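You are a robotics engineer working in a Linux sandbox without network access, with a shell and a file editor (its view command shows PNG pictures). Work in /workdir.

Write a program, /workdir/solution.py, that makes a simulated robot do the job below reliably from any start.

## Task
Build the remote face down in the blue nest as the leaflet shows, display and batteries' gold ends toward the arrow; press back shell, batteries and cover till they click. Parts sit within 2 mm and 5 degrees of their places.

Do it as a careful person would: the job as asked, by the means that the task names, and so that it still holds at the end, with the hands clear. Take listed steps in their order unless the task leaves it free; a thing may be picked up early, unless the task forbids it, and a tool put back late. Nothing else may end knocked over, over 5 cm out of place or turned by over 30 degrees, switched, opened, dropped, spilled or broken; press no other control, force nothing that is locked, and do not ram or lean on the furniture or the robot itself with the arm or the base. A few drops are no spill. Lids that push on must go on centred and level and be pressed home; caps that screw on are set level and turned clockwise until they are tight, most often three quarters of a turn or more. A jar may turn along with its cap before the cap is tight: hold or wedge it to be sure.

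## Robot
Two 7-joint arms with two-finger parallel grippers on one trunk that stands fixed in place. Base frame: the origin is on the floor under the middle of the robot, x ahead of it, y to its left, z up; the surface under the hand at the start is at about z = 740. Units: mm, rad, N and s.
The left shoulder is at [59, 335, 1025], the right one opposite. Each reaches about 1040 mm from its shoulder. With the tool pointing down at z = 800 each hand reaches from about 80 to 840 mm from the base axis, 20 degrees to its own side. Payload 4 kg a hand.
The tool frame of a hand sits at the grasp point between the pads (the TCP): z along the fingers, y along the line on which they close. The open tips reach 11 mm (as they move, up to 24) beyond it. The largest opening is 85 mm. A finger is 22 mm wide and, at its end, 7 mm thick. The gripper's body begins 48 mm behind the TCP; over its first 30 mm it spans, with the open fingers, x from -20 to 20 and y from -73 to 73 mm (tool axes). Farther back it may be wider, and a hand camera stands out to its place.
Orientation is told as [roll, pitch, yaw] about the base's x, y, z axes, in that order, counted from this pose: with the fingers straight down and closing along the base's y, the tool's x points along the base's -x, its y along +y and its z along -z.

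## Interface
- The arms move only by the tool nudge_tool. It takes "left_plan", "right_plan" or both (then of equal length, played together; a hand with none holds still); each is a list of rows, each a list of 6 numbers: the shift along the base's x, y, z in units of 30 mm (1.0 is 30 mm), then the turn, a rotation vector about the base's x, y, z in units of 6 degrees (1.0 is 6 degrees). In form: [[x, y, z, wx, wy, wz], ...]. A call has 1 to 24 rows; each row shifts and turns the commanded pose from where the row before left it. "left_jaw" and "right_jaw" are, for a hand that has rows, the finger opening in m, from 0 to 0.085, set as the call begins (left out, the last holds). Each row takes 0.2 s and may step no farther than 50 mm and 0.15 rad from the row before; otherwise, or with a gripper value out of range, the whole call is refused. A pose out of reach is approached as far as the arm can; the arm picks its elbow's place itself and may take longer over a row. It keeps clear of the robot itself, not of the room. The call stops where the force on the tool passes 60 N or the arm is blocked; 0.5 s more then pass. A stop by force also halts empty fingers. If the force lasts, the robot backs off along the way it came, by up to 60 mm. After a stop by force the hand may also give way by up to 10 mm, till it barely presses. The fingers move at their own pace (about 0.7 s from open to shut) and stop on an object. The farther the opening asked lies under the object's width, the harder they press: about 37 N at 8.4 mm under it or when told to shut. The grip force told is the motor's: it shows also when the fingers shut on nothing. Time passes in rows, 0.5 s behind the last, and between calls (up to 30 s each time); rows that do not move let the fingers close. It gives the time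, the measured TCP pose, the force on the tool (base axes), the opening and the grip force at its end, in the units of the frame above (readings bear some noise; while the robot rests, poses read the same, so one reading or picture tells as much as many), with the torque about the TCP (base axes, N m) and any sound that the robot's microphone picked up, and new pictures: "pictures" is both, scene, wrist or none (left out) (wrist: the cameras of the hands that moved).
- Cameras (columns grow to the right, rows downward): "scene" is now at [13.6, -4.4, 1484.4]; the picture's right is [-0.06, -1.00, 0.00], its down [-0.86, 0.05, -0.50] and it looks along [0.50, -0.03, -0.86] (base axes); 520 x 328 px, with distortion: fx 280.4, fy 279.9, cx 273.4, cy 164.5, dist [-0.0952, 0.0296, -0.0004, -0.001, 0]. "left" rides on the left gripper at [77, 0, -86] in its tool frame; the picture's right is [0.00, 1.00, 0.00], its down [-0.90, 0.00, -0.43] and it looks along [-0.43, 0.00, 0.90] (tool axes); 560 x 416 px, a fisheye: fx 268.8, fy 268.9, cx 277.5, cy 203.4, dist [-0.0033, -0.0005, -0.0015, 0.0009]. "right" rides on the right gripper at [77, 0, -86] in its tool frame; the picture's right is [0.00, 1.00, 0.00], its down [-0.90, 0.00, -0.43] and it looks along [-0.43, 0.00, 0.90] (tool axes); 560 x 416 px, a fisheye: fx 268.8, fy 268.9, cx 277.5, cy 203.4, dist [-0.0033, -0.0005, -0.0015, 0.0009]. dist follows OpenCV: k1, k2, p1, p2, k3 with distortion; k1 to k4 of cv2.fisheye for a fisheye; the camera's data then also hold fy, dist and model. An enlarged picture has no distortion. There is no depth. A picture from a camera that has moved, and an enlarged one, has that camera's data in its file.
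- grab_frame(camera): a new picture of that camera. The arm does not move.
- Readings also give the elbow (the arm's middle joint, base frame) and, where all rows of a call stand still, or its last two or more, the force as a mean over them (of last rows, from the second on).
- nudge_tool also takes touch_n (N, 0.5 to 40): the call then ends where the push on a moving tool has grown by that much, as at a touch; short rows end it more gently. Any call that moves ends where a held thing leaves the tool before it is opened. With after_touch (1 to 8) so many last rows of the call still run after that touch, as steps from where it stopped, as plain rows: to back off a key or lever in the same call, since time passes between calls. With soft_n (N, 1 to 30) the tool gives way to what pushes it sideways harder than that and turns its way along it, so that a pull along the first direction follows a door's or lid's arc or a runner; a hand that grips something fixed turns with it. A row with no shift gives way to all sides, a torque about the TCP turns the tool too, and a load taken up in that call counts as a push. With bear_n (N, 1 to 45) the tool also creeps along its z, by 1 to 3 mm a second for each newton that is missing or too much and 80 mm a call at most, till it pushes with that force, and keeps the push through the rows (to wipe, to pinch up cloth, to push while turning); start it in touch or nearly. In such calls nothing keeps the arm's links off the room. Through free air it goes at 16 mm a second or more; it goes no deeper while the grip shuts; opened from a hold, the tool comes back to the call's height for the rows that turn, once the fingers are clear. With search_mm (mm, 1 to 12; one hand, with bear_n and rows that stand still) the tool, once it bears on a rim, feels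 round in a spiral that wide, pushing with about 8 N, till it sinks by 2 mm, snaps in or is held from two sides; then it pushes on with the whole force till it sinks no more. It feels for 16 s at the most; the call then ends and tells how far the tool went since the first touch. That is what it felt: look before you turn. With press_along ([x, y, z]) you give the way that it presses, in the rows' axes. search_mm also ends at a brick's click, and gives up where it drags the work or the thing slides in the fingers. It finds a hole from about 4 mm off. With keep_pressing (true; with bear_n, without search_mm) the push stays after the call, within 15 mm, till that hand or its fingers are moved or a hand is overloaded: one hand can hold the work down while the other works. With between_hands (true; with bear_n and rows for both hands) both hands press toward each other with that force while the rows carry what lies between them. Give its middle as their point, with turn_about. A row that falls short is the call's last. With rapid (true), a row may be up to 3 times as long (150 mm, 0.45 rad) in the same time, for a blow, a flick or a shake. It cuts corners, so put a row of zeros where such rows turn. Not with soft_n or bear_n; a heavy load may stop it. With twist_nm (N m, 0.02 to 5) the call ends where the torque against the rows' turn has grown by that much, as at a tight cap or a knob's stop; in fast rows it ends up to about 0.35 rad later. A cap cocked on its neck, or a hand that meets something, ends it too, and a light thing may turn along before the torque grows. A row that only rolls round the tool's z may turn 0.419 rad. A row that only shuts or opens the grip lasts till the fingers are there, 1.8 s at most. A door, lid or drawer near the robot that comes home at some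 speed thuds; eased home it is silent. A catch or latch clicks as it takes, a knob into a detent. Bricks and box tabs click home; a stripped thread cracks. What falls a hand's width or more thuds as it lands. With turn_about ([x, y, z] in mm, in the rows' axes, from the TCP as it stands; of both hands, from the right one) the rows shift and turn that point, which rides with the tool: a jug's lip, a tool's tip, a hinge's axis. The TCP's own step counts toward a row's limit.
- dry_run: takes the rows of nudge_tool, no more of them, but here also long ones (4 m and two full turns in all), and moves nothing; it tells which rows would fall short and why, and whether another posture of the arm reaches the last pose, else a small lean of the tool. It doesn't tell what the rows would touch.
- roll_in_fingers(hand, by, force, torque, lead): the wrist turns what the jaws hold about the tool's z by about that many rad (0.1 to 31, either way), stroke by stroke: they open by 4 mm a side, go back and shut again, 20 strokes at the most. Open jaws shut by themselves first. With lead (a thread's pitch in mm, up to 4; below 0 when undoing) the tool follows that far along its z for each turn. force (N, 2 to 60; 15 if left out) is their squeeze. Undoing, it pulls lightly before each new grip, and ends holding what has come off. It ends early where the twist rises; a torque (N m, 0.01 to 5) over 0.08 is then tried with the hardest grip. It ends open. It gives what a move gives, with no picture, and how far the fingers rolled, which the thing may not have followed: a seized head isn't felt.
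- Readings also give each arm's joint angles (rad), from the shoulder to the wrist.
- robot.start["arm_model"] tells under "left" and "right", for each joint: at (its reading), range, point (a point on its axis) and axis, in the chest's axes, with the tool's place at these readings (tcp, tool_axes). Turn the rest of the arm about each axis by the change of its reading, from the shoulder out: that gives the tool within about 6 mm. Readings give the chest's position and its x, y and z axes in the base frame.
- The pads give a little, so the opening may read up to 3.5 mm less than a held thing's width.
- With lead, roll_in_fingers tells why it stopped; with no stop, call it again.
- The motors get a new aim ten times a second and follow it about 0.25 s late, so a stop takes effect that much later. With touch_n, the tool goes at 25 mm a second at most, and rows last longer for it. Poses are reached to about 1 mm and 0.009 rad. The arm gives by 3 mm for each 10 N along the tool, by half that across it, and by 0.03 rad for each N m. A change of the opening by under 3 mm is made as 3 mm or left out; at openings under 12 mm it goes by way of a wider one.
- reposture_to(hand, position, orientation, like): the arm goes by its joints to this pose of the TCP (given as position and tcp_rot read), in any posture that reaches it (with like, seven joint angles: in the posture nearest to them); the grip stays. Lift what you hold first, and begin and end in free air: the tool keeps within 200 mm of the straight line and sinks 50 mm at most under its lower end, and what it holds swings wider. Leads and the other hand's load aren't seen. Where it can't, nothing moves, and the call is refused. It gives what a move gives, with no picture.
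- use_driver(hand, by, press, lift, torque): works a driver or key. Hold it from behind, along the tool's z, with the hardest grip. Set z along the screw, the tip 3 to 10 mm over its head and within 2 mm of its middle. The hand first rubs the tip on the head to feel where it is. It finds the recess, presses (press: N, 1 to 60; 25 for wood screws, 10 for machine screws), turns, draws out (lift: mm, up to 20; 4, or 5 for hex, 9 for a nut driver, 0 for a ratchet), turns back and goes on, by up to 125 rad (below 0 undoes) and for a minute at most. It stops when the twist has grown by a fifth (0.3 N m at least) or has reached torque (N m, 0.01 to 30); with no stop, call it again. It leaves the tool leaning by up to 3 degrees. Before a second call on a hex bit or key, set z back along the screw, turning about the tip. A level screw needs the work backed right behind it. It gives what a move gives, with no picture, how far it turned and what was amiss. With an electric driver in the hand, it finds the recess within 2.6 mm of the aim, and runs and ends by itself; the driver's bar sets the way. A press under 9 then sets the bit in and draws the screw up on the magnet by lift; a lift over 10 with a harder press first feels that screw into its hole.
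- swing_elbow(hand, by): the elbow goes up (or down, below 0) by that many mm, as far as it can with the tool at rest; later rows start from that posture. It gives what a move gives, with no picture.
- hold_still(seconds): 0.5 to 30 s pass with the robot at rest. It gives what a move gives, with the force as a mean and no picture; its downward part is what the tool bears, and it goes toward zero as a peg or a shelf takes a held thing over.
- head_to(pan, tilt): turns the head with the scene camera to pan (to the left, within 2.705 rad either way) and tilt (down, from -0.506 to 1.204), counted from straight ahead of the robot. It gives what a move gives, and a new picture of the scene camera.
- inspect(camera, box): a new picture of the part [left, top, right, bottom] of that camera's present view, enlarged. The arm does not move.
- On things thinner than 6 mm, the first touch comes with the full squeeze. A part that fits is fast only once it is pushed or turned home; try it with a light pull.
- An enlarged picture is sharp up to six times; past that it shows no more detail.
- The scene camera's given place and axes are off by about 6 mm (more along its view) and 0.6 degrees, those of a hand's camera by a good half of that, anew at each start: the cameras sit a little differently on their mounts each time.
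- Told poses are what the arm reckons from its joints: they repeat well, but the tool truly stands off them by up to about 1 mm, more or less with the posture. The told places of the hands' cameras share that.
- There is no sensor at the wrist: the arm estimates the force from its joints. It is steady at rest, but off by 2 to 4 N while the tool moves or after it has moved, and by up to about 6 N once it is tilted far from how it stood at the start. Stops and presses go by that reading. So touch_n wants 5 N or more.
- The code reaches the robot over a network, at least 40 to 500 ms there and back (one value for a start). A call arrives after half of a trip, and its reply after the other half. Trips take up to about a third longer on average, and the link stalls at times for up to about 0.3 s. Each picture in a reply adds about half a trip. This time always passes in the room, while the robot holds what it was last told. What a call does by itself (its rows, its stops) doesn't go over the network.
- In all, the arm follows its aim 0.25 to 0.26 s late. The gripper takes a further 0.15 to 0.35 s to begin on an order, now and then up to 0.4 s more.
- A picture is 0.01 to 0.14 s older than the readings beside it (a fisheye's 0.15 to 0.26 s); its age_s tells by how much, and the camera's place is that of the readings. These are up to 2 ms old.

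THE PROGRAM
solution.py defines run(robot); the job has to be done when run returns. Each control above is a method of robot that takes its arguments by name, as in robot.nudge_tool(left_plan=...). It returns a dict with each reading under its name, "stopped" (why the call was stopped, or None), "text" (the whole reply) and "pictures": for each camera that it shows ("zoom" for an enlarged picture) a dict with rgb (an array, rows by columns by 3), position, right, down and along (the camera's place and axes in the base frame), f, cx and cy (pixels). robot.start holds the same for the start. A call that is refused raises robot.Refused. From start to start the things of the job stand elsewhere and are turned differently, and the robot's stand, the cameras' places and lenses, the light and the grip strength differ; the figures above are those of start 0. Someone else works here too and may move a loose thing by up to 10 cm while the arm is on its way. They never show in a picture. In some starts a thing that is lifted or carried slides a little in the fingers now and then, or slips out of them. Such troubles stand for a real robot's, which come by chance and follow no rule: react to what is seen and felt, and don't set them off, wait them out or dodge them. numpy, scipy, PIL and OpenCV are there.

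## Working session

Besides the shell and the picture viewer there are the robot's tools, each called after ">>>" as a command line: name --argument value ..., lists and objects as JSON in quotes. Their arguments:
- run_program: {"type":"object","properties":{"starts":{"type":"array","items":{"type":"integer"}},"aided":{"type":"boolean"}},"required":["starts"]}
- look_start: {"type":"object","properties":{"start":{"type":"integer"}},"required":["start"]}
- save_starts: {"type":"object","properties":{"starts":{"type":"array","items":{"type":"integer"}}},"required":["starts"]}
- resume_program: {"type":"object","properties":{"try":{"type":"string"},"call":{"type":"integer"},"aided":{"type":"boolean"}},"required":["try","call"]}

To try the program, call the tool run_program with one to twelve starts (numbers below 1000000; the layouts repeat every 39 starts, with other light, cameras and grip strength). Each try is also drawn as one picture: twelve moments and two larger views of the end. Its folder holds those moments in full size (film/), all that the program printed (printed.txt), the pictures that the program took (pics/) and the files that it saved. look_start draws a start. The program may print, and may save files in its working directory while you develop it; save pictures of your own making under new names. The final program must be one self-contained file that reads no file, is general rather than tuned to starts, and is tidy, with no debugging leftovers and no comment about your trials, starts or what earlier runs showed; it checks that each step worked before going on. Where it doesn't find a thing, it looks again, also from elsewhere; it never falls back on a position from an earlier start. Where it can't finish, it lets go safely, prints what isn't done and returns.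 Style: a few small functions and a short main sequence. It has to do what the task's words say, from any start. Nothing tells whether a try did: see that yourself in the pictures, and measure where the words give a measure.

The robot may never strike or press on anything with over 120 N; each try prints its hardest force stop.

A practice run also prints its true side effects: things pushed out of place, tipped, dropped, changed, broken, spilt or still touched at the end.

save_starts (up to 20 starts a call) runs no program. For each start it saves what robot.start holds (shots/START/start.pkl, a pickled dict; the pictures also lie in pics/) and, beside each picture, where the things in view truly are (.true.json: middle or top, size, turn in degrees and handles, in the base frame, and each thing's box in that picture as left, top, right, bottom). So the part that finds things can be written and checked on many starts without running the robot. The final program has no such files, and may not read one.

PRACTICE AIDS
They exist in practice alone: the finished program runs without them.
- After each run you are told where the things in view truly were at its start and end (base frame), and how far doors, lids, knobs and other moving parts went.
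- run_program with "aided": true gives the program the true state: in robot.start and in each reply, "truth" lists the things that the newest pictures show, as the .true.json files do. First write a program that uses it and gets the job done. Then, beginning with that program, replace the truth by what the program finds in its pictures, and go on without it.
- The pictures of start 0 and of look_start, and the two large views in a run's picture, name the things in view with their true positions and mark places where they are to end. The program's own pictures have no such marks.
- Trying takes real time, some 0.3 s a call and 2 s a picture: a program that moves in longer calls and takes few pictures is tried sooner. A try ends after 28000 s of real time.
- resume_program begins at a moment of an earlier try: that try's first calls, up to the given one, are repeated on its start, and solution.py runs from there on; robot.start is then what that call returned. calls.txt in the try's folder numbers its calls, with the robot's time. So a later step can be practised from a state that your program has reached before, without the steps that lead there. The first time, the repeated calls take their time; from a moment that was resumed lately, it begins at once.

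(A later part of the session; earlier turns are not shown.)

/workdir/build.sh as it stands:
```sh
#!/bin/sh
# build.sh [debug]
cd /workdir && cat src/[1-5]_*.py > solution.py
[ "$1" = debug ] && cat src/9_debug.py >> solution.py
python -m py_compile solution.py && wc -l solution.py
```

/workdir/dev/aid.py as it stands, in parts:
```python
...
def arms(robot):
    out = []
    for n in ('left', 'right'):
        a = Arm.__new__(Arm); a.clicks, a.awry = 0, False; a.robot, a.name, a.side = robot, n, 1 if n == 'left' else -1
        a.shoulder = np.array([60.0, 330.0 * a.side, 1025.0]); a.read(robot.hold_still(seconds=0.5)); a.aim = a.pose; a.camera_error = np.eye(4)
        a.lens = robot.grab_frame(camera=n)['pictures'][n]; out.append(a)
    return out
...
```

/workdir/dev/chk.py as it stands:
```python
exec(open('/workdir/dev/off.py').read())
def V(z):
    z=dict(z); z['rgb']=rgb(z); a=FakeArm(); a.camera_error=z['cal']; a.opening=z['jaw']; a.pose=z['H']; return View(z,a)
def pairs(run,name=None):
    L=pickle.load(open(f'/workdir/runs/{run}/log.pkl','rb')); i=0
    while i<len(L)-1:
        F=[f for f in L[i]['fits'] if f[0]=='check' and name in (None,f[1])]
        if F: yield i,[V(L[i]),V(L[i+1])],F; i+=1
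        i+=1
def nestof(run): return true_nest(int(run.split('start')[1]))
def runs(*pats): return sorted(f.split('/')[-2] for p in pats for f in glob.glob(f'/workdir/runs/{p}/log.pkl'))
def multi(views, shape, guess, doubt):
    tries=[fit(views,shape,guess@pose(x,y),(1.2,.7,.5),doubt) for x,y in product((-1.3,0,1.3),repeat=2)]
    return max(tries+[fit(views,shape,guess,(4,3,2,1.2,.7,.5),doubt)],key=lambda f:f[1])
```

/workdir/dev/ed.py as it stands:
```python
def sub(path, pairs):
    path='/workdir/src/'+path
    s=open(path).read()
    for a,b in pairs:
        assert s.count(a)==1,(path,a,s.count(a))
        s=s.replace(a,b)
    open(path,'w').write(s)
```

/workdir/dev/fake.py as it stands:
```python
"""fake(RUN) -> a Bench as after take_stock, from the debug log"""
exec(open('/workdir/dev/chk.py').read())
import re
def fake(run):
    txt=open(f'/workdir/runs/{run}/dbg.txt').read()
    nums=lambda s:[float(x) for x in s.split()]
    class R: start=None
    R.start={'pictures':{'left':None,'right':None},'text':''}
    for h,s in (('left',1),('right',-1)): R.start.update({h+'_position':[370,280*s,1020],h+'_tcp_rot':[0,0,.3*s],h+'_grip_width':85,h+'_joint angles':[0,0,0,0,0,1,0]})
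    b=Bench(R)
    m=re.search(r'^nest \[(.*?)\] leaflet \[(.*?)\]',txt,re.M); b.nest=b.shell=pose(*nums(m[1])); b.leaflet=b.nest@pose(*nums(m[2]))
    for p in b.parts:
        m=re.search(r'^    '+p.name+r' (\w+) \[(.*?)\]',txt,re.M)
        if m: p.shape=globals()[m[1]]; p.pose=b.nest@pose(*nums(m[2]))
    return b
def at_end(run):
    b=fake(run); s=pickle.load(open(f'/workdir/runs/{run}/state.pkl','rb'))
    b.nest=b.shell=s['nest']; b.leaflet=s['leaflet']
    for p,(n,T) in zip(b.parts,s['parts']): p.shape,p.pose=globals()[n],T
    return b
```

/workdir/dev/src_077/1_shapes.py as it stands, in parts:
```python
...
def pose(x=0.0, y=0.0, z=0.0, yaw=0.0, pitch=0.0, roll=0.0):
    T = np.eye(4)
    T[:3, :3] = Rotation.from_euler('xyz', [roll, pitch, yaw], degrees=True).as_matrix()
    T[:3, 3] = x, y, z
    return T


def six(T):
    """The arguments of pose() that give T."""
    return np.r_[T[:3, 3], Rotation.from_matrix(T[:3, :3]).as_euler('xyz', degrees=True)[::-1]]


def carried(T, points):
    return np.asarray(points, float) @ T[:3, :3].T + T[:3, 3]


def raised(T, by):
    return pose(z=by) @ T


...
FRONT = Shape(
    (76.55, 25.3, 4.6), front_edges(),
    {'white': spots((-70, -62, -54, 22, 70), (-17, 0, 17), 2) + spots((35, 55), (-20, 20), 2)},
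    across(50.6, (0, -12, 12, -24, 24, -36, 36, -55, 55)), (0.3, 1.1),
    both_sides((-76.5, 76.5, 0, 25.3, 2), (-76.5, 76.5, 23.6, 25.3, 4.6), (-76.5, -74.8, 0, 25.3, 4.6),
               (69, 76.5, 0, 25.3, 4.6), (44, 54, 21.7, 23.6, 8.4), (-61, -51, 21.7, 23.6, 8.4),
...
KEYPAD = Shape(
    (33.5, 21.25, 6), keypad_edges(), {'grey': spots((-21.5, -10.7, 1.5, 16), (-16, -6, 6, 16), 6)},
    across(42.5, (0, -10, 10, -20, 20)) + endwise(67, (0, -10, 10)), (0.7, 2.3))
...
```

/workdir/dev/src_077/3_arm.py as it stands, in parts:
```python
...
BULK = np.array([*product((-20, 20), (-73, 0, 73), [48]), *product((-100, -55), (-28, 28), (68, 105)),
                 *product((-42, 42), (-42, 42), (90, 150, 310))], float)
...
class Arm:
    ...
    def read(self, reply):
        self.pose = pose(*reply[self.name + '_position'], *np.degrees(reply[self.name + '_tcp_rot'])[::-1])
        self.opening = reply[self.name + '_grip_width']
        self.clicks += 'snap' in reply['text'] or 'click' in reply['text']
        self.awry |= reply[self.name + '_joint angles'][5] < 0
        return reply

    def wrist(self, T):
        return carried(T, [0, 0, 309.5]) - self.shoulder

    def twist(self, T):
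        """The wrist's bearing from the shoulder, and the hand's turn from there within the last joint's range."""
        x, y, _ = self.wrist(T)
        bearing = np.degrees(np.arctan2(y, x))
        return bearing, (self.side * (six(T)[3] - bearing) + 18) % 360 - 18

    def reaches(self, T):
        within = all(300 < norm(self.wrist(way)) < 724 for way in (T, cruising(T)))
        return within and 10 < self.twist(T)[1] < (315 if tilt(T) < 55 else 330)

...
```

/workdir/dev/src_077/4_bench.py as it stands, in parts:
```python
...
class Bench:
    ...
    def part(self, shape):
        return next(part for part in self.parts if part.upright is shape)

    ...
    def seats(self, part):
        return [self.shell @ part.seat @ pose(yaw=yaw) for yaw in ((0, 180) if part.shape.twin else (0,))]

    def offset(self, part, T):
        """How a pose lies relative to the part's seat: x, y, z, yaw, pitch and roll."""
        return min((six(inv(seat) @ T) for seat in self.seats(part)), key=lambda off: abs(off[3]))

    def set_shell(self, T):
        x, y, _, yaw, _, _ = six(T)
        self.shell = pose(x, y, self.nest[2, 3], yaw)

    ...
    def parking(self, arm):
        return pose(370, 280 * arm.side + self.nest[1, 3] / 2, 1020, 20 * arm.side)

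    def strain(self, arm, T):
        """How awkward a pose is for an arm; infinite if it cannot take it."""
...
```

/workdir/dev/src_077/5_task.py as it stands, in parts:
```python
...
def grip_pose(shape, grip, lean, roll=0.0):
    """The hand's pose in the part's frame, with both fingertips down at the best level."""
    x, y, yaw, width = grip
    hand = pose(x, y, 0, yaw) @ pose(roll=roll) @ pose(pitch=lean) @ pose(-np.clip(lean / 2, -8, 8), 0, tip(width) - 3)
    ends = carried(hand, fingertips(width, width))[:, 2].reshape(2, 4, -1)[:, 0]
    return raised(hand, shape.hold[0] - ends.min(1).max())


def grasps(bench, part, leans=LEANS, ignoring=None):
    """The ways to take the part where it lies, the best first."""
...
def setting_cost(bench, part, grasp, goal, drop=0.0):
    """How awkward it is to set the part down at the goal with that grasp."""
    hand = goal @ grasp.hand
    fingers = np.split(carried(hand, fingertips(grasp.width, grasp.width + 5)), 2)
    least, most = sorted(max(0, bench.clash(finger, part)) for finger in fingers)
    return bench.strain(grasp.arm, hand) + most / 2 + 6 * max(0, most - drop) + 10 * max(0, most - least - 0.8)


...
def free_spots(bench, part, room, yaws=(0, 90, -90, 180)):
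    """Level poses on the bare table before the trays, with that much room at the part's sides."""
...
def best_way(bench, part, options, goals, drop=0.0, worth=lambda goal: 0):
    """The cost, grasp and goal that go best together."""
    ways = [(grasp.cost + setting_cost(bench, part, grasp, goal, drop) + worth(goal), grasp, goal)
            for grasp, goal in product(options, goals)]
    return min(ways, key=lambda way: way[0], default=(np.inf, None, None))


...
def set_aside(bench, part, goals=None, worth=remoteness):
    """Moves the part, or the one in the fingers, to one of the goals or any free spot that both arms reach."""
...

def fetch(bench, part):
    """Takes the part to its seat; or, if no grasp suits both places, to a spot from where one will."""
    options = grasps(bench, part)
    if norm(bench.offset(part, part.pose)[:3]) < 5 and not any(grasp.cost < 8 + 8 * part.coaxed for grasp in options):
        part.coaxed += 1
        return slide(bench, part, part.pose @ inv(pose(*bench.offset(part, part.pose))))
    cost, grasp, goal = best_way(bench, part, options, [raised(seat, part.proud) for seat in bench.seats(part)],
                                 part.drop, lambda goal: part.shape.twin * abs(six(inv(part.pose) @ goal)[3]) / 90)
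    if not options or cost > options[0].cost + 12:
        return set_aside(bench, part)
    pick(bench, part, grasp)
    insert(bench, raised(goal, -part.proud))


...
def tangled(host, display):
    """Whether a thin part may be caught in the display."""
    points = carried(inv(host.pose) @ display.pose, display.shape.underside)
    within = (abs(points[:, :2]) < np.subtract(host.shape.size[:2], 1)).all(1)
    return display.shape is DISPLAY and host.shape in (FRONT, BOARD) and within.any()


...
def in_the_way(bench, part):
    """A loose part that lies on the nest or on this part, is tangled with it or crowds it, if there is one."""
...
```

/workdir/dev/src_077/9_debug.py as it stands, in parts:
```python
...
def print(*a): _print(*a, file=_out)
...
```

```bash
cd /workdir; ./build.sh; cat src/3_arm.py; cat > dev/t_248.py <<'E'
exec(open('/workdir/dev/fake.py').read())
b=at_end('078_start248')
b.set_shell(b.part(FRONT).pose)
p=b.part(KEYPAD)
print(np.round(six(p.pose),1), np.round(six(b.nest),1), np.round(six(inv(b.nest)@b.leaflet),1))
o=grasps(b,p)
goals=[raised(s,p.proud) for s in b.seats(p)]
for g in o[:40]:
    print(g.arm.name, np.round(six(g.hand),1), round(g.cost,1), [round(setting_cost(b,p,g,G,p.drop),1) for G in goals], round(b.strain(g.arm,goals[0]@g.hand),1))
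print(len(o), best_way(b,p,o,goals,p.drop)[0])
E
python dev/t_248.py
```

```text
1663 solution.py


# ---------------------------------------------------------------- the arms

CRUISE = TABLE + 84     # of the TCP: what hangs from the fingers then clears all parts
MOUNT = pose(-77, 0, 86, 90, 0, 154.5)      # the camera, in the hand's frame
READY = (400, 270, 1020, 0.17), (430, 150, 1100, 1.6), (450, 300, 1150, 3.0), (330, 330, 1100, 0.5)    # yaw in rad
BULK = np.array([*product((-20, 20), (-73, 0, 73), [48]), *product((-100, -55), (-28, 28), (68, 105)),
                 *product((-42, 42), (-42, 42), (90, 150, 310))], float)


class Setback(Exception):
    """A step did not work; it may after another look."""


class Hopeless(Exception):
    """The job cannot be finished."""


def fingertips(width, opening):
    """Points on the ends of the fingers as they shut from an opening to a width, finger by finger."""
    profile = [(-11, 14), (-11, 3), (-10, 0.8), (-8, 0), (-4, 0), (0, 0), (4, 0), (8, 0), (10, 0.8), (11, 3), (11, 14)]
    ys = np.linspace(width / 2 + 0.5, opening / 2 + 7, 4)
    return np.array([(x, side * y, z - tip(width)) for side in (1, -1) for y in ys for x, z in profile])


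def sunk(points, T, boxes, margin=1.0):
    """How far the points would have to rise to clear the boxes of a thing at T; below 0 if they are clear."""
    x, y, z = carried(inv(T), points).T[:, :, None]
    x0, x1, y0, y1, top = boxes.T
    return np.where((x > x0 - margin) & (x < x1 + margin) & (y > y0 - margin) & (y < y1 + margin), top - z, -999).max()


def cruising(T):
    return raised(T, max(0.0, CRUISE - T[2, 3]))


class Arm:
    """One arm with its camera. aim is the pose that it was last told to take; awry, that it needs a new posture."""

    def __init__(self, robot, name):
        self.robot, self.name, self.side = robot, name, 1 if name == 'left' else -1
        self.shoulder = np.array([60.0, 330.0 * self.side, 1025.0])
        self.lens, self.camera_error = robot.start['pictures'][name], np.eye(4)
        self.clicks, self.awry = 0, False
        self.read(robot.start)
        self.aim = self.pose

    def read(self, reply):
        self.pose = pose(*reply[self.name + '_position'], *np.degrees(reply[self.name + '_tcp_rot'])[::-1])
        self.opening = reply[self.name + '_grip_width']
        self.clicks += 'snap' in reply['text'] or 'click' in reply['text']
        self.awry |= reply[self.name + '_joint angles'][5] < 0
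        return reply

    def wrist(self, T):
        return carried(T, [0, 0, 309.5]) - self.shoulder

    def twist(self, T):
        """The wrist's bearing from the shoulder, and the hand's turn from there within the last joint's range."""
        x, y, _ = self.wrist(T)
        bearing = np.degrees(np.arctan2(y, x))
        return bearing, (self.side * (six(T)[3] - bearing) + 18) % 360 - 18

    def reaches(self, T):
        within = all(300 < norm(self.wrist(way)) < 724 for way in (T, cruising(T)))
        return within and 10 < self.twist(T)[1] < (315 if tilt(T) < 55 else 330)

    def elbow(self, T):
        """Where the elbow will be: it swings outward when the hand leans that way or is little twisted."""
        reach = norm(self.wrist(T))
        axis = self.wrist(T) / reach
        out = np.cross([0, 0, self.side], axis) / norm(axis[:2])
        up = np.cross(axis, out) * self.side
        swing = 0.35 * np.arctan2(T[:3, 2] @ out, T[:3, 2] @ up) + np.radians(21 - 0.18 * self.twist(T)[1])
        along = (421 ** 2 - 314 ** 2 + reach ** 2) / (2 * reach)
        radius = np.sqrt(421 ** 2 - along ** 2)
        return self.shoulder + along * axis + radius * (np.cos(swing) * up + np.sin(swing) * out)

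    def bend(self, T):
        """By how much the hand points lower than the forearm. The wrist cannot be led through 0."""
        forearm = self.shoulder + self.wrist(T) - self.elbow(T)
        left = np.cross([0, 0, 1], self.wrist(T)) / norm(self.wrist(T)[:2])
        return np.degrees(np.arctan2(np.cross(T[:3, 2], forearm) @ left, -T[:3, 2] @ forearm))

    def unwound(self, T):
        bearing, turn = self.twist(T)
        return np.r_[T[:3, 3], bearing + self.side * turn, six(T)[4:]]

    def distance(self, T):
        return norm(self.unwound(T) - self.unwound(self.aim))

    def unfold(self):
        """Takes a ready posture with the elbow up, from whatever posture the arm is in."""
        self.awry = False
        for x, y, z, yaw in READY:
            with suppress(self.robot.Refused):
                self.read(self.robot.reposture_to(
                    hand=self.name, position=[x, y * self.side, z], orientation=[0, 0, yaw * self.side],
                    like=[-0.2, 0.25, -0.6, 1.8, 0.15, 1.2, 2.7 - yaw]))
                break
        self.aim = self.pose

    def rows(self, goals, step):
        rows = []
        for here, there in zip([self.aim, *goals], goals):
            start = self.unwound(here)
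            way = self.unwound(there) - start
            count = int(np.ceil(max(norm(way[:3]) / step, abs(way[3:]).sum() / 7.5, 0.1)))
            poses = [pose(*start + np.round(way * i / count, 1)) for i in range(count + 1)]
            for a, b in zip(poses, poses[1:]):
                turn = Rotation.from_matrix(b[:3, :3] @ a[:3, :3].T).as_rotvec(degrees=True)
                rows.append([*(b[:3, 3] - a[:3, 3]) / 30, *turn / 6])
        return rows

    def move(self, *goals, opening=None, step=40.0, rest=0, **settings):
        """Goes through the goals in straight lines. Gives the last reply."""
        rows = self.rows(goals, step) + [[0.0] * 6] * rest
        if opening is not None:
            settings[self.name + '_jaw'] = float(np.clip(opening, 0, 85)) / 1000
        for first in range(0, len(rows), 24):
            reply = self.read(self.robot.nudge_tool(**{self.name + '_plan': rows[first:first + 24]}, **settings))
            if reply['stopped']:
                break
        aim = goals[-1] if goals else self.aim
        off = six(inv(aim) @ self.pose)
        feeling = 'touch_n' in settings
        if reply['stopped'] or not feeling and (norm(off[:3]) > 4 or norm(off[3:]) > 2):
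            self.aim = self.pose
        else:
            self.aim = aim if feeling else aim @ pose(*off / 2)
        if not feeling and (reply['stopped'] or norm(off[:3]) > 15 or norm(off[3:]) > 10):
            self.awry |= not reply['stopped']
            raise Setback(f'the {self.name} arm did not get through: {reply["stopped"]}')
        return reply

    def look(self, target, size):
        """An enlarged picture of a patch round the target."""
        x, y, z = carried(inv(self.pose @ MOUNT), target)
        aside = max(np.hypot(x, y), 1e-6)
        radius = self.lens['f'] * np.arctan2(aside, z)
        middle = np.array([self.lens['cx'], self.lens['cy']]) + radius * np.array([x, y]) / aside
        half = np.clip(self.lens['f'] * np.arctan(size / 2 / np.hypot(aside, z)), 47, 165)
        middle = np.clip(middle, half, np.array(self.lens['rgb'].shape[1::-1]) - half)
        reply = self.robot.inspect(camera=self.name, box=[int(v) for v in (*middle - half, *middle + half)])
        return View(reply['pictures']['zoom'], self)
[420. -70. 740.   0.   0.   0.] [725.  110.2 752.   -0.2   0.    0. ] [127.   -4.5 -10.5   6.2   0.    0. ]
right [ 0.  0. 23.  0.  0.  0.] -0.1 [np.float64(inf)] inf
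right [  0.   0.  23. 180.   0.   0.] -0.1 [np.float64(inf)] inf
right [ 0.   0.  17.9 90.   0.   0. ] -0.1 [np.float64(inf)] inf
right [  0.    0.   17.9 -90.    0.    0. ] -0.1 [np.float64(inf)] inf
right [  0.  -10.   17.9  90.    0.    0. ] 0.2 [np.float64(inf)] inf
right [  0.  -10.   17.9 -90.    0.    0. ] 0.2 [np.float64(inf)] inf
right [-10.   0.  23.   0.   0.   0.] 0.2 [np.float64(inf)] inf
right [-10.   0.  23. 180.   0.   0.] 0.2 [np.float64(inf)] inf
right [10.  0. 23.  0.  0.  0.] 0.2 [np.float64(inf)] inf
right [ 10.   0.  23. 180.   0.   0.] 0.2 [np.float64(inf)] inf
right [ 0.  10.  17.9 90.   0.   0. ] 0.2 [np.float64(inf)] inf
right [  0.   10.   17.9 -90.    0.    0. ] 0.2 [np.float64(inf)] inf
right [ 0.  -2.9 19.2 90.  12.   0. ] 0.4 [np.float64(inf)] inf
right [  0.   -2.9  19.2 -90.  -12.    0. ] 0.4 [np.float64(inf)] inf
right [-1.9  0.  24.2  0.  12.   0. ] 0.4 [np.float64(inf)] inf
right [  1.9   0.   24.2   0.  -12.    0. ] 0.4 [np.float64(inf)] inf
right [  1.9   0.   24.2 180.   12.    0. ] 0.4 [np.float64(inf)] inf
right [ -1.9   0.   24.2 180.  -12.    0. ] 0.4 [np.float64(inf)] inf
right [  0.    2.9  19.2  90.  -12.    0. ] 0.4 [np.float64(inf)] inf
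right [  0.    2.9  19.2 -90.   12.    0. ] 0.4 [np.float64(inf)] inf
right [-20.   0.  23.   0.   0.   0.] 0.4 [np.float64(inf)] inf
right [-20.   0.  23. 180.   0.   0.] 0.4 [np.float64(inf)] inf
right [20.  0. 23.  0.  0.  0.] 0.4 [np.float64(inf)] inf
right [ 20.   0.  23. 180.   0.   0.] 0.4 [np.float64(inf)] inf
right [  0.  -12.9  19.2  90.   12.    0. ] 0.6 [np.float64(inf)] inf
right [  0.  -12.9  19.2 -90.  -12.    0. ] 0.6 [np.float64(inf)] inf
right [  0.   -7.1  19.2  90.  -12.    0. ] 0.7 [np.float64(inf)] inf
right [  0.   -7.1  19.2 -90.   12.    0. ] 0.7 [np.float64(inf)] inf
right [-11.9   0.   24.2   0.   12.    0. ] 0.7 [np.float64(inf)] inf
right [ -8.1   0.   24.2   0.  -12.    0. ] 0.7 [np.float64(inf)] inf
right [ -8.1   0.   24.2 180.   12.    0. ] 0.7 [np.float64(inf)] inf
right [-11.9   0.   24.2 180.  -12.    0. ] 0.7 [np.float64(inf)] inf
right [ 8.1  0.  24.2  0.  12.   0. ] 0.7 [np.float64(inf)] inf
right [ 11.9   0.   24.2   0.  -12.    0. ] 0.7 [np.float64(inf)] inf
right [ 11.9   0.   24.2 180.   12.    0. ] 0.7 [np.float64(inf)] inf
right [  8.1   0.   24.2 180.  -12.    0. ] 0.7 [np.float64(inf)] inf
right [ 0.   7.1 19.2 90.  12.   0. ] 0.7 [np.float64(inf)] inf
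right [  0.    7.1  19.2 -90.  -12.    0. ] 0.7 [np.float64(inf)] inf
right [  0.   12.9  19.2  90.  -12.    0. ] 0.7 [np.float64(inf)] inf
right [  0.   12.9  19.2 -90.   12.    0. ] 0.7 [np.float64(inf)] inf
82 20.040247532326376
```

```bash
cd /workdir; cat src/1_shapes.py | sed -n 1,266p
```

```text
"""Builds the remote control in the blue nest, in the order of the leaflet.

Lengths are in mm, angles in degrees, poses are 4 x 4 matrices in the base frame. A part's frame has x toward the
end that goes to the arrow, z up and its origin in the middle of its underside. A hand's frame sits at the TCP, with
z up along the gripper, y along the closing line and the camera toward -x.
"""
from collections import Counter
from contextlib import suppress
from dataclasses import dataclass, field, replace
from functools import cached_property
from itertools import product

import cv2
import numpy as np
from numpy.linalg import inv, norm
from scipy.spatial.transform import Rotation

TABLE = 740.0
GAP = 72.7              # from the middle of the nest to the middle of the gap between it and a tray
LEAFLET_SLOPE = 0.51    # it leans back by that much for each mm of its height

# ---------------------------------------------------------------- poses


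def pose(x=0.0, y=0.0, z=0.0, yaw=0.0, pitch=0.0, roll=0.0):
    T = np.eye(4)
    T[:3, :3] = Rotation.from_euler('xyz', [roll, pitch, yaw], degrees=True).as_matrix()
    T[:3, 3] = x, y, z
    return T


def six(T):
    """The arguments of pose() that give T."""
    return np.r_[T[:3, 3], Rotation.from_matrix(T[:3, :3]).as_euler('xyz', degrees=True)[::-1]]


def carried(T, points):
    return np.asarray(points, float) @ T[:3, :3].T + T[:3, 3]


def raised(T, by):
    return pose(z=by) @ T


def level(T):
    return pose(*T[:2, 3], 0, six(T)[3])


def tilt(T):
    return np.degrees(np.arccos(np.clip(T[2, 2], -1, 1)))


def tip(opening):
    """How far the fingertips reach below the TCP."""
    return 57.5 * np.cos(np.arcsin((opening - 11) / 115)) - 33.0


# ---------------------------------------------------------------- the parts, as seen from above
# An edge sample is x, y, lower z, upper z, the outward normal's x and y, and how the inside differs from the outside.
ANY, LIGHT, DARK, RED, GREEN, GOLD = range(6)
CONTRASTS = np.array([(0, 0, 0), (1, 1, 1), (-1, -1, -1), (3, -3, 0), (-3, 3, 0), (1.5, 1.5, -3)]) / 3


def line(a, b, low, high, shade, step=3.0):
    a, b = np.array(a, float), np.array(b, float)
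    count = max(1, round(norm(b - a) / step))
    dx, dy = (b - a) / norm(b - a)
    return [(*(a + (b - a) * (i + 0.5) / count), low, high, dy, -dx, shade) for i in range(count)]


def rect(x0, x1, y0, y1, low, high, shade, corner=0.7, step=3.0):
    (x0, x1), (y0, y1) = sorted((x0, x1)), sorted((y0, y1))
    cx, cy = min(corner, (x1 - x0) / 4), min(corner, (y1 - y0) / 4)
    sides = (((x0 + cx, y0), (x1 - cx, y0)), ((x1, y0 + cy), (x1, y1 - cy)),
             ((x1 - cx, y1), (x0 + cx, y1)), ((x0, y1 - cy), (x0, y0 + cy)))
    return [s for a, b in sides if norm(np.subtract(a, b)) > 1.5 for s in line(a, b, low, high, shade, step)]


def disc(x, y, radius, low, high, shade, count=8):
    turns = np.arange(count) * 2 * np.pi / count
    return [(x + radius * c, y + radius * s, low, high, c, s, shade) for c, s in zip(np.cos(turns), np.sin(turns))]


def hole(samples):
    return [(x, y, low, high, -nx, -ny, shade) for x, y, low, high, nx, ny, shade in samples]


def spots(xs, ys, z):
    return [(x, y, z) for x, y in product(xs, ys)]


def nest_edges():
    found = rect(-94.6, 94.6, -44.7, 44.7, -12, -2.7, ANY, 3, 4)
    for a, b, c in (((87.3, -8.5), (94, 0), (87.3, 8.5)), ((11.8, -43.2), (41, -37), (11.8, -30.8))):
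        found += line(a, b, -2, -2, GOLD, 2) + line(b, c, -2, -2, GOLD, 2) + line(c, a, -2, -2, GOLD, 2)
    return found


def front_edges():
    found = rect(-76.55, 76.55, -25.3, 25.3, 0, 4.6, LIGHT, 6, 4)
    keys = [(26.83, 64.15, -15.2, 15.2), (5.03, 18.11, -6.54, 6.54)]
    for side in (1, -1):
        keys += [(5.03, 18.11, 10.87 * side, 19.46 * side), (-8.3, -1.5, 1.2 * side, 16.75 * side)]
    keys += [(x - 3.2, x + 3.2, y - 5.47, y + 5.47) for x in (-18.39, -29.19, -39.99) for y in (-12.76, 0, 12.76)]
    return found + [s for key in keys for s in hole(rect(*key, 2, 2, LIGHT, 1, 4))]


def keypad_edges():
    rows = [(24.7, (-15.18, 0, 15.18)), (8.2, (-9, 9))] + [(x, (-12.78, 0, 12.78)) for x in (-5.3, -16.1, -26.9)]
    dots = [s for x, ys in rows for y in ys for s in disc(x, y, 1.93, 6, 6, DARK)]
    return dots + rect(-33.3, 33.7, -21.25, 21.25, 4, 6, ANY, 4)


def component_edges(step):
    found = rect(23.54, 35.66, -6.06, 6.06, 1.2, 2.7, ANY, 1, step) + disc(4.56, 0, 4, 1.2, 12.1, ANY, 16 // step)
    return found + [s for side in (1, -1) for s in rect(-56.7, -49.6, 9 * side, 15 * side, 1.3, 1.3, ANY, 0.7, step)]


def display_edges(frame, foil):
    return (rect(-22, 22, -19, 19, 2, 4.5, frame, 2) + rect(-13.95, 19.15, -16, 16, 4.5, 4.5, foil, 1, 2)
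            + rect(-21, -15.95, -15, 15, 4.5, 4.5, RED, 0.7, 2))


def board_edges():
    holes = [s for side in (1, -1) for s in hole(disc(-62.4, 12.9 * side, 1.95, 0, 1.2, ANY))]
    return rect(-69.5, 65.45, -21.45, 21.45, 0, 1.2, ANY, 1) + component_edges(2) + holes


def back_edges():
    found = [(x, y, 0, 16.2 if x > -10 else 10.4, *rest) for x, y, _, _, *rest in
             rect(-76.5, 76.5, -25.3, 25.3, 0, 0, LIGHT, 6, 4)]
    for side in (1, -1):
        found += hole(rect(-68.66, -23.28, 6.28 * side, 17.66 * side, 10.6, 10.6, LIGHT, 3, 4))
    found += rect(-63.45, -62.15, -4.16, 4.16, 10.6, 10.6, DARK, 0.5, 2)
    found += rect(-29.99, -28.69, -4.16, 4.16, 10.6, 10.6, DARK, 0.5, 2)
    found += rect(-33.5, -25.18, -0.65, 0.65, 10.6, 10.6, DARK, 0.5, 2)
    return found + rect(12.1, 48, -16, 16, 16.8, 16.8, ANY, 1, 4)


def window_edges(half, height, bevel):
    """Its edges are rounded, so its outline runs a little inside its corners."""
    found, face, end = [], half - 0.27, half - 1
    for side in (1, -1):
        found += line((face * side, -8 * side), (face * side, 8 * side), 0.27, height - 0.27, RED, 1.5)
        found += line((end * side, 9 * side), (-end * side, 9 * side), bevel, height - bevel, RED, half / 8)
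    return found


def battery_edges():
    found = []
    for a, b, shade in ((-21, -8, GREEN), (6, 9.5, GREEN), (11.5, 18.5, GOLD)):
        found += line((a, -5.2), (b, -5.2), 0, 0, shade, 1.2) + line((b, 5.2), (a, 5.2), 0, 0, shade, 1.2)
    for turn in np.radians(np.linspace(-50, 50, 9)):
        y, z = 5.2 * np.sin(turn), 5.2 * np.cos(turn)
        found += [(11.15, y, z, z, -1, 0, GOLD), (20.7, y, z, z, 1, 0, GOLD), (-21.2, y, z, z, -1, 0, GREEN)]
    return found


def both_sides(*boxes):
    return [box for x0, x1, y0, y1, top in boxes for box in ((x0, x1, y0, y1, top), (x0, x1, -y1, -y0, top))]


def across(width, xs, yaws=(0, 180)):
    return [(x, 0.0, yaw, width) for x, yaw in product(xs, yaws)]


def endwise(length, ys):
    return [(0, y, yaw, length) for y, yaw in product(ys, (90, -90))]


@dataclass(eq=False)
class Shape:
    """size: half length, half width, height. colours: points on it by the colour that they have.
    grips: x, y, yaw and width. hold: from the best to the highest level of the fingertips in a grip.
    boxes: its bulk, each from x to x, from y to y and up to a top.
    sway and bob: how far from level, and from the height at which it is thought to be, it is likely to lie.
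    hollow: how far other things may reach into it from below. least: the score from which a sighting counts.
    twin: it looks and fits the same after half a turn. rolls: it is a cylinder about x, with its origin on the axis."""
    size: tuple
    edges: list
    colours: dict = field(default_factory=dict)
    grips: list = ()
    hold: tuple = (0, 0)
    boxes: list = ()
    sway: float = 10.0
    bob: float = 5.0
    hollow: float = 0.0
    least: float = 0.42
    twin: bool = False
    rolls: bool = False

    def __post_init__(self):
        length, width, height = self.size
        self.edges = np.array(self.edges, float)
        self.boxes = np.array(self.boxes if len(self.boxes) else [(-length, length, -width, width, height)], float)
        self.underside = np.array(spots(*(np.linspace(-half, half, 3 + int(half / 2)) for half in (length, width)),
                                        -height if self.rolls else 0))


NEST = Shape(
    (94.6, 44.7, 4), nest_edges(),
    {'blue': spots(range(-80, 81, 20), (-30, 0, 30), -2), 'gold': [(90, 0, -2), (17, -37, -2), (24, -37, -2)]},
    boxes=both_sides((-94.6, 94.6, 0, 44.7, -2), (-73, 73, 21.6, 25.2, 0), (78, 85.6, 10.7, 19.2, 4),
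                     (-85.6, -78, 10.7, 19.2, 4), (49, 66.8, 26.8, 34.4, 4), (-66.8, -49, 26.8, 34.4, 4)))
FRONT = Shape(
    (76.55, 25.3, 4.6), front_edges(),
    {'white': spots((-70, -62, -54, 22, 70), (-17, 0, 17), 2) + spots((35, 55), (-20, 20), 2)},
    across(50.6, (0, -12, 12, -24, 24, -36, 36, -55, 55)), (0.3, 1.1),
    both_sides((-76.5, 76.5, 0, 25.3, 2), (-76.5, 76.5, 23.6, 25.3, 4.6), (-76.5, -74.8, 0, 25.3, 4.6),
               (69, 76.5, 0, 25.3, 4.6), (44, 54, 21.7, 23.6, 8.4), (-61, -51, 21.7, 23.6, 8.4),
               (-66, -60.5, 10, 16, 8.4)))
RIM = Shape(FRONT.size, rect(-76.55, 76.55, -25.3, 25.3, 0, 4.6, LIGHT, 6, 2))
DISPLAY = Shape(
    (22, 19, 4.5), display_edges(ANY, ANY), {'orange': spots([-18.5], range(-12, 13, 4), 4.5)},
    across(38, (-14, -10, 0, 10)) + endwise(44, [0]), (0.3, 1.3))
UPTURNED_DISPLAY = Shape(
    DISPLAY.size, rect(-22, 22, -19, 19, 0, 3.5, ANY, 2) + rect(-18, 18, -14.5, 14.5, 3.5, 4.5, LIGHT, 1, 2),
    {'pale': spots((-12, 0, 12), (-8, 0, 8), 4.5), 'dark': spots((-20, 20), (-10, 0, 10), 3.5)},
    across(38, [0]) + endwise(44, [0]), (0.2, 1), least=0.55, twin=True)
KEYPAD = Shape(
    (33.5, 21.25, 6), keypad_edges(), {'grey': spots((-21.5, -10.7, 1.5, 16), (-16, -6, 6, 16), 6)},
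    across(42.5, (0, -10, 10, -20, 20)) + endwise(67, (0, -10, 10)), (0.7, 2.3))
WINDOW = Shape(
    (2, 9, 11), window_edges(2, 11, 0), {'red': spots([0], range(-6, 7, 3), 11)},
    across(18, [0]), (5.5, 7.5), sway=1.5, twin=True)
FALLEN_WINDOW = Shape(
    (5.5, 9, 4), window_edges(5.5, 4, 0.8), {'red': spots((-3, 3), (-6, 0, 6), 3)},
    [(2.5, 0, 0, 18), (-2.5, 0, 180, 18)] + endwise(11, [0]), (0.2, 0.8), sway=1.5, twin=True)
BOARD = Shape(
    (69.5, 21.45, 1.2), board_edges(), {'green': spots((-42, -28, -14, 16, 44, 58), (-16, 8, 16), 1.2)},
    across(8, [4.56], range(0, 360, 20)), (4.5, 7.5),
    [(-69.5, 69, -21.45, 21.45, 1.2), (0.5, 8.6, -4, 4, 12.1), (23.5, 35.7, -6, 6, 2.7)])
BACK = Shape(
    (76.5, 25.3, 16.8), back_edges(),
    {'white': spots((-3, 6, 55, 68), (-16, 0, 16), 16.8) + spots((-72, -55, -40, -18), [0], 10.6)},
    across(50.6, (6, -6, 18, -18, 30, -30)), (3, 6.5),
    [(-76.5, 76.5, -25.3, 25.3, 10.6), (-12.8, 76.5, -25.3, 25.3, 16.8)], hollow=4)
BATTERY = Shape(
    (22.25, 5.25, 5.25), battery_edges(), {'gold': spots((15, 19), [0], 2), 'green': spots((-16, -4, 8), [0], 2)},
    across(10.5, (0, -12, 12, -18.5, 18.5)), (-3, -1.2), sway=2, rolls=True)
COVER = Shape(
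    (31.3, 25.05, 6.2), rect(-31.3, 31.3, -25.05, 25.05, 0, 5.6, LIGHT, 6, 2),
    {'white': spots((-25, -8, 8, 25), (-19, 0, 19), 6.2),
     'other': spots((-38, 38), (-15, 0, 15), 3) + spots((-20, 0, 20), (-32, 32), 3)},
    across(50.1, (0, -10, 10, -18, 18)) + endwise(62.6, (0, -12, 12)), (0.5, 2.3), hollow=4, least=0.7, twin=True)

# How a part may lie after a fall, and by how much it is then swung to be put right.
FALLEN = {WINDOW: FALLEN_WINDOW, DISPLAY: UPTURNED_DISPLAY}
SWING = {FALLEN_WINDOW: 83, UPTURNED_DISPLAY: 105}

# In their seats these parts look different, as their outlines run close to their neighbours'.
IN_PLACE = {
    DISPLAY: replace(DISPLAY, edges=display_edges(DARK, LIGHT), bob=2, sway=3),
    WINDOW: replace(WINDOW, edges=rect(-1.9, 1.9, -8.9, 8.9, 11, 11, ANY, 1, 0.8), bob=0.3),
    BOARD: replace(BOARD, edges=component_edges(1)),
    COVER: replace(COVER, edges=rect(-31.3, 31.3, -25.05, 25.05, 5.6, 5.6, LIGHT, 6, 2),
                   colours={}, bob=1, sway=1, least=0.42)}

# What is fixed round the nest, in its frame: table, trays, screw tabs, battery cradles, rests, bin and walls.
FIXTURES = np.array(
    [*NEST.boxes, (-900, 900, -900, 900, -12)]
    + both_sides((-94.6, 94.6, 100.7, 331, -8), (-11, 11, 45, 67, -7), (-11, 11, 79, 101, -7), (-11, 11, 329, 353, -7))
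    + [(-54, -42, y + side - 1.2, y + side + 1.2, 4.7) for y in (-215.7, -290.7) for side in (-6.9, 6.9)]
    + [(-65.5, 65.5, 111, 159, 0), (-80, -20, 197, 233, 0), (33, 67, 202, 228, 0), (-55, 55, 281, 307, 0),
       (24.5, 75.5, -240, -190, 0), (44, 56, -298.5, -285.5, 0), (155, 400, 380, 560, 125)]
    + both_sides((-900, 900, 612, 900, 900)))
```

```bash
cd /workdir; cat >> dev/t_248.py <<'E'
print('left')
for g in [g for g in o if g.arm.name=='left'][:12]:
    print(g.arm.name, np.round(six(g.hand),1), round(g.cost,1), [round(setting_cost(b,p,g,G,p.drop),1) for G in goals], round(b.strain(g.arm,goals[0]@g.hand),1), np.round(g.arm.twist(p.pose@g.hand)), np.round(g.arm.twist(goals[0]@g.hand)))
print('finite right')
for g in o:
    c=setting_cost(b,p,g,goals[0],p.drop)
    if c<np.inf: print(g.arm.name, np.round(six(g.hand),1), round(g.cost,1), round(c,1))
L=b.arms[0]
for yaw in (0,180,90,-90):
    H=p.pose@grip_pose(KEYPAD,(0,0,yaw,42.5),0)
    print(yaw, L.reaches(H), L.twist(H), norm(L.wrist(H)), norm(carried(H,BULK)[:, :2] - b.parking(b.arms[1])[:2, 3] + [30, 0], axis=1).min(), b.strain(L,H), b.strain(L, goals[0]@grip_pose(KEYPAD,(0,0,yaw,42.5),0)))
E
python dev/t_248.py | sed -n '/^left/,$p'; grep -n "keypad" runs/078_start248/dbg.txt | head -20
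```

```text
left
left [  0.   -2.1  19.7 -90.  -22.   -0. ] 1.7 [np.float64(18.4)] 0.4 [-38. 308.] [ -9. 279.]
left [  0.    7.9  19.7 -90.  -22.   -0. ] 1.9 [np.float64(18.9)] 0.4 [-37. 307.] [ -8. 278.]
finite right
left [  0.   -2.1  19.7 -90.  -22.   -0. ] 1.7 18.4
left [  0.    7.9  19.7 -90.  -22.   -0. ] 1.9 18.9
0 True (np.float64(-48.01220902240445), np.float64(48.01220902240445)) 540.2421650580427 101.5162991133692 inf -0.11076886613916638
180 True (np.float64(-48.01220902240445), np.float64(228.01220902240445)) 540.2421650580427 101.5162991133692 inf -0.11076886613916638
90 True (np.float64(-48.01220902240445), np.float64(138.01220902240442)) 540.2421650580427 75.60957274681331 inf -0.11076886613916638
-90 False (np.float64(-48.01220902240445), np.float64(318.0122090224045)) 540.2421650580427 119.10889495206847 inf -0.11076886613916638
21:    keypad KEYPAD [-162.1   42.5  -11.7  -30.9    0.5   -0.8]
92:    locate keypad 
94:      => keypad KEYPAD [-162.4   42.9  -12.   -30.8    0.     0. ] 
95:    set_aside keypad 
96:      pick keypad ('right', array([  0. ,  -0. ,  17.9, -90. ,   0. ,   0. ]), 67, np.float64(0.3))
273:locate keypad 
275:      => keypad KEYPAD [-304.5 -182.2  -11.7    0.1    0.3    0.7] 
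276:set_aside keypad 
277:  pick keypad ('right', array([-0.,  0., 23.,  0.,  0., -0.]), 42.5, np.float64(-0.1))
283:locate keypad 
285:      => keypad KEYPAD [-304.3 -180.8  -11.9   -0.2    0.1   -0.4] 
286:set_aside keypad 
287:  pick keypad ('right', array([ 0. ,  0. , 17.9, 90. ,  0. ,  0. ]), 67, np.float64(-0.1))
293:locate keypad 
295:      => keypad KEYPAD [-304.1 -180.5  -12.     0.2    0.     0. ] 
296:set_aside keypad 
297:  pick keypad ('right', array([ 0.,  0., 23.,  0.,  0.,  0.]), 42.5, np.float64(-0.1))
303:locate keypad 
305:      => keypad KEYPAD [-304.5 -181.2  -12.     0.1    0.     0. ] 
306:set_aside keypad 
```

```bash
cd /workdir; cat > /tmp/e1.py <<'E'
exec(open('dev/ed.py').read())
sub('5_task.py',[('''def fetch(bench, part):
    """Takes the part to its seat; or, if no grasp suits both places, to a spot from where one will."""
''','''def way_in(bench, part, options):
    """The cost, grasp and goal with which the part is best taken to its seat."""
    return best_way(bench, part, options, [raised(seat, part.proud) for seat in bench.seats(part)], part.drop,
                    lambda goal: part.shape.twin * abs(six(inv(part.pose) @ goal)[3]) / 90)


def relay(bench, part):
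    """Moves the part to a spot from where it can be taken with a grasp that suits its seat."""
    def handy(goal):
        return way_in(bench, part, grasps(bench, replace(part, pose=goal, failed=[]), ignoring=part))[0] < 10
    nearest = sorted(free_spots(bench, part, 15), key=remoteness)[:80]
    set_aside(bench, part, list(islice(filter(handy, nearest), 16)))


def fetch(bench, part):
    """Takes the part to its seat; or, if no grasp suits both places, to a spot from where one will."""
'''),('''    cost, grasp, goal = best_way(bench, part, options, [raised(seat, part.proud) for seat in bench.seats(part)],
                                 part.drop, lambda goal: part.shape.twin * abs(six(inv(part.pose) @ goal)[3]) / 90)
    if not options or cost > options[0].cost + 12:
        return set_aside(bench, part)
''','''    cost, grasp, goal = way_in(bench, part, options)
    if not options or cost > options[0].cost + 12:
        return relay(bench, part)
''')])
sub('1_shapes.py',[('from itertools import product','from itertools import islice, product')])
E
cp -r src /tmp/src_before; python /tmp/e1.py; ./build.sh
cat > dev/t_relay.py <<'E'
exec(open('/workdir/dev/fake.py').read())
import time
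b=at_end('078_start248')
b.set_shell(b.part(FRONT).pose)
p=b.part(KEYPAD)
def pick(bench,part,grasp): print('   pick',part.name,grasp.arm.name,np.round(six(grasp.hand),1),round(grasp.cost,1)); bench.held=part,grasp
def carry(bench,goal,h): pass
def lower(bench,goal):
    part,_=bench.held; part.pose=goal; bench.held=None; print('   lower',np.round(six(goal),1))
def insert(bench,seat):
    part,g=bench.held; print('   insert', round(setting_cost(bench,part,g,raised(seat,part.proud),part.drop),1)); part.pose=seat; part.done=True; bench.held=None
for i in range(4):
    t=time.process_time(); fetch(b,p); print('t',round(time.process_time()-t,1))
    if p.done: break
E
python dev/t_relay.py; grep -l "set_aside" runs/07[458]_*/dbg.txt | wc -l; grep -c "set_aside" runs/07[458]_*/dbg.txt
```

```text
1676 solution.py
   pick keypad right [ 0.  0. 23.  0.  0.  0.] -0.1
   lower [455. 140. 740.   0.   0.   0.]
t 5.6
   pick keypad left [ 0.  0. 23.  0.  0.  0.] -0.1
   insert 2.2
t 0.2
18
runs/074_start232/dbg.txt:1
runs/074_start233/dbg.txt:1
runs/074_start234/dbg.txt:4
runs/074_start235/dbg.txt:1
runs/074_start236/dbg.txt:0
runs/074_start237/dbg.txt:0
runs/074_start238/dbg.txt:1
runs/075_start239/dbg.txt:1
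runs/075_start240/dbg.txt:1
runs/075_start241/dbg.txt:17
runs/075_start242/dbg.txt:4
runs/075_start243/dbg.txt:1
runs/075_start244/dbg.txt:0
runs/075_start245/dbg.txt:3
runs/078_start246/dbg.txt:1
runs/078_start247/dbg.txt:1
runs/078_start248/dbg.txt:20
runs/078_start249/dbg.txt:1
runs/078_start250/dbg.txt:5
runs/078_start251/dbg.txt:3
runs/078_start252/dbg.txt:1
```

```bash
cd /workdir; cat > dev/t_relay2.py <<'E'
exec(open('/workdir/dev/fake.py').read())
import time,sys,glob,os
LOG=[]
def pick(bench,part,grasp): bench.held=part,grasp
def carry(bench,goal,h): pass
def lower(bench,goal):
    part,g=bench.held; LOG.append(f'{part.name[:6]}:{g.arm.name[0]}->{np.round(six(goal)[[0,1,3]]).astype(int)}'); part.pose=goal; bench.held=None
def insert(bench,seat):
    part,g=bench.held; part.pose=seat; part.done=True; bench.held=None
def slide(bench,part,goal,x=0): LOG.append('slide '+part.name); part.pose=goal; part.done=norm(bench.offset(part,goal)[:2])<3
for run in sys.argv[1:]:
    run=os.path.basename(run)
    try: b=fake(run)
    except Exception as e: print(run,'skip',e); continue
    LOG.clear(); t=time.process_time()
    for p in b.parts:
        if p.pose is None or p.shape is not p.upright: LOG.append('?'+p.name); p.pose=b.seats(p)[0]; p.shape=p.upright; p.done=True; continue
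        for i in range(5):
            try:
                bl=in_the_way(b,p)
                if bl and not (tangled(p,bl) or tangled(bl,p)): set_aside(b,bl); LOG[-1]='(clear)'
                else: fetch(b,p)
            except Setback as e: LOG.append(str(e))
            if p.done: break
        else: LOG.append('STUCK '+p.name); p.pose=b.seats(p)[0]; p.done=True
    print(run,round(time.process_time()-t),LOG,flush=True)
E
(python dev/t_relay2.py runs/074_* runs/075_* > /tmp/a.txt 2>&1 &  python dev/t_relay2.py runs/078_* runs/068_* > /tmp/b.txt 2>&1; wait); cat /tmp/a.txt /tmp/b.txt
```

```text
074_start232 3 ['(clear)']
074_start233 3 ['(clear)']
074_start234 2 []
074_start235 11 ['(clear)', 'batter:r->[460   0   0]']
074_start236 2 []
074_start237 2 []
074_start238 2 []
075_start239 3 ['(clear)']
075_start240 2 []
075_start241 2 []
075_start242 2 []
075_start243 5 ['displa:l->[460   0   0]']
075_start244 2 []
075_start245 6 ['(clear)', 'displa:l->[425   0   0]']
078_start246 13 ['(clear)', 'batter:r->[460   0   0]']
078_start247 3 []
078_start248 3 ['(clear)']
078_start249 2 []
078_start250 3 ['(clear)']
078_start251 11 ['(clear)', 'front :l->[390  70   0]', 'displa:l->[425  70   0]']
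078_start252 4 ['(clear)']
068_start225 2 []
068_start226 15 ['front :l->[424   0   0]', 'batter:r->[459 -35   0]']
068_start227 10 ['(clear)', 'batter:r->[440   0   0]']
068_start228 3 []
068_start229 9 ['infrar:r->[440   0   0]', 'batter:r->[440   0   0]']
068_start230 3 []
068_start231 10 ['batter:l->[460   0   0]']
```

```bash
cd /workdir; ./build.sh debug
```

```text
1773 solution.py
```

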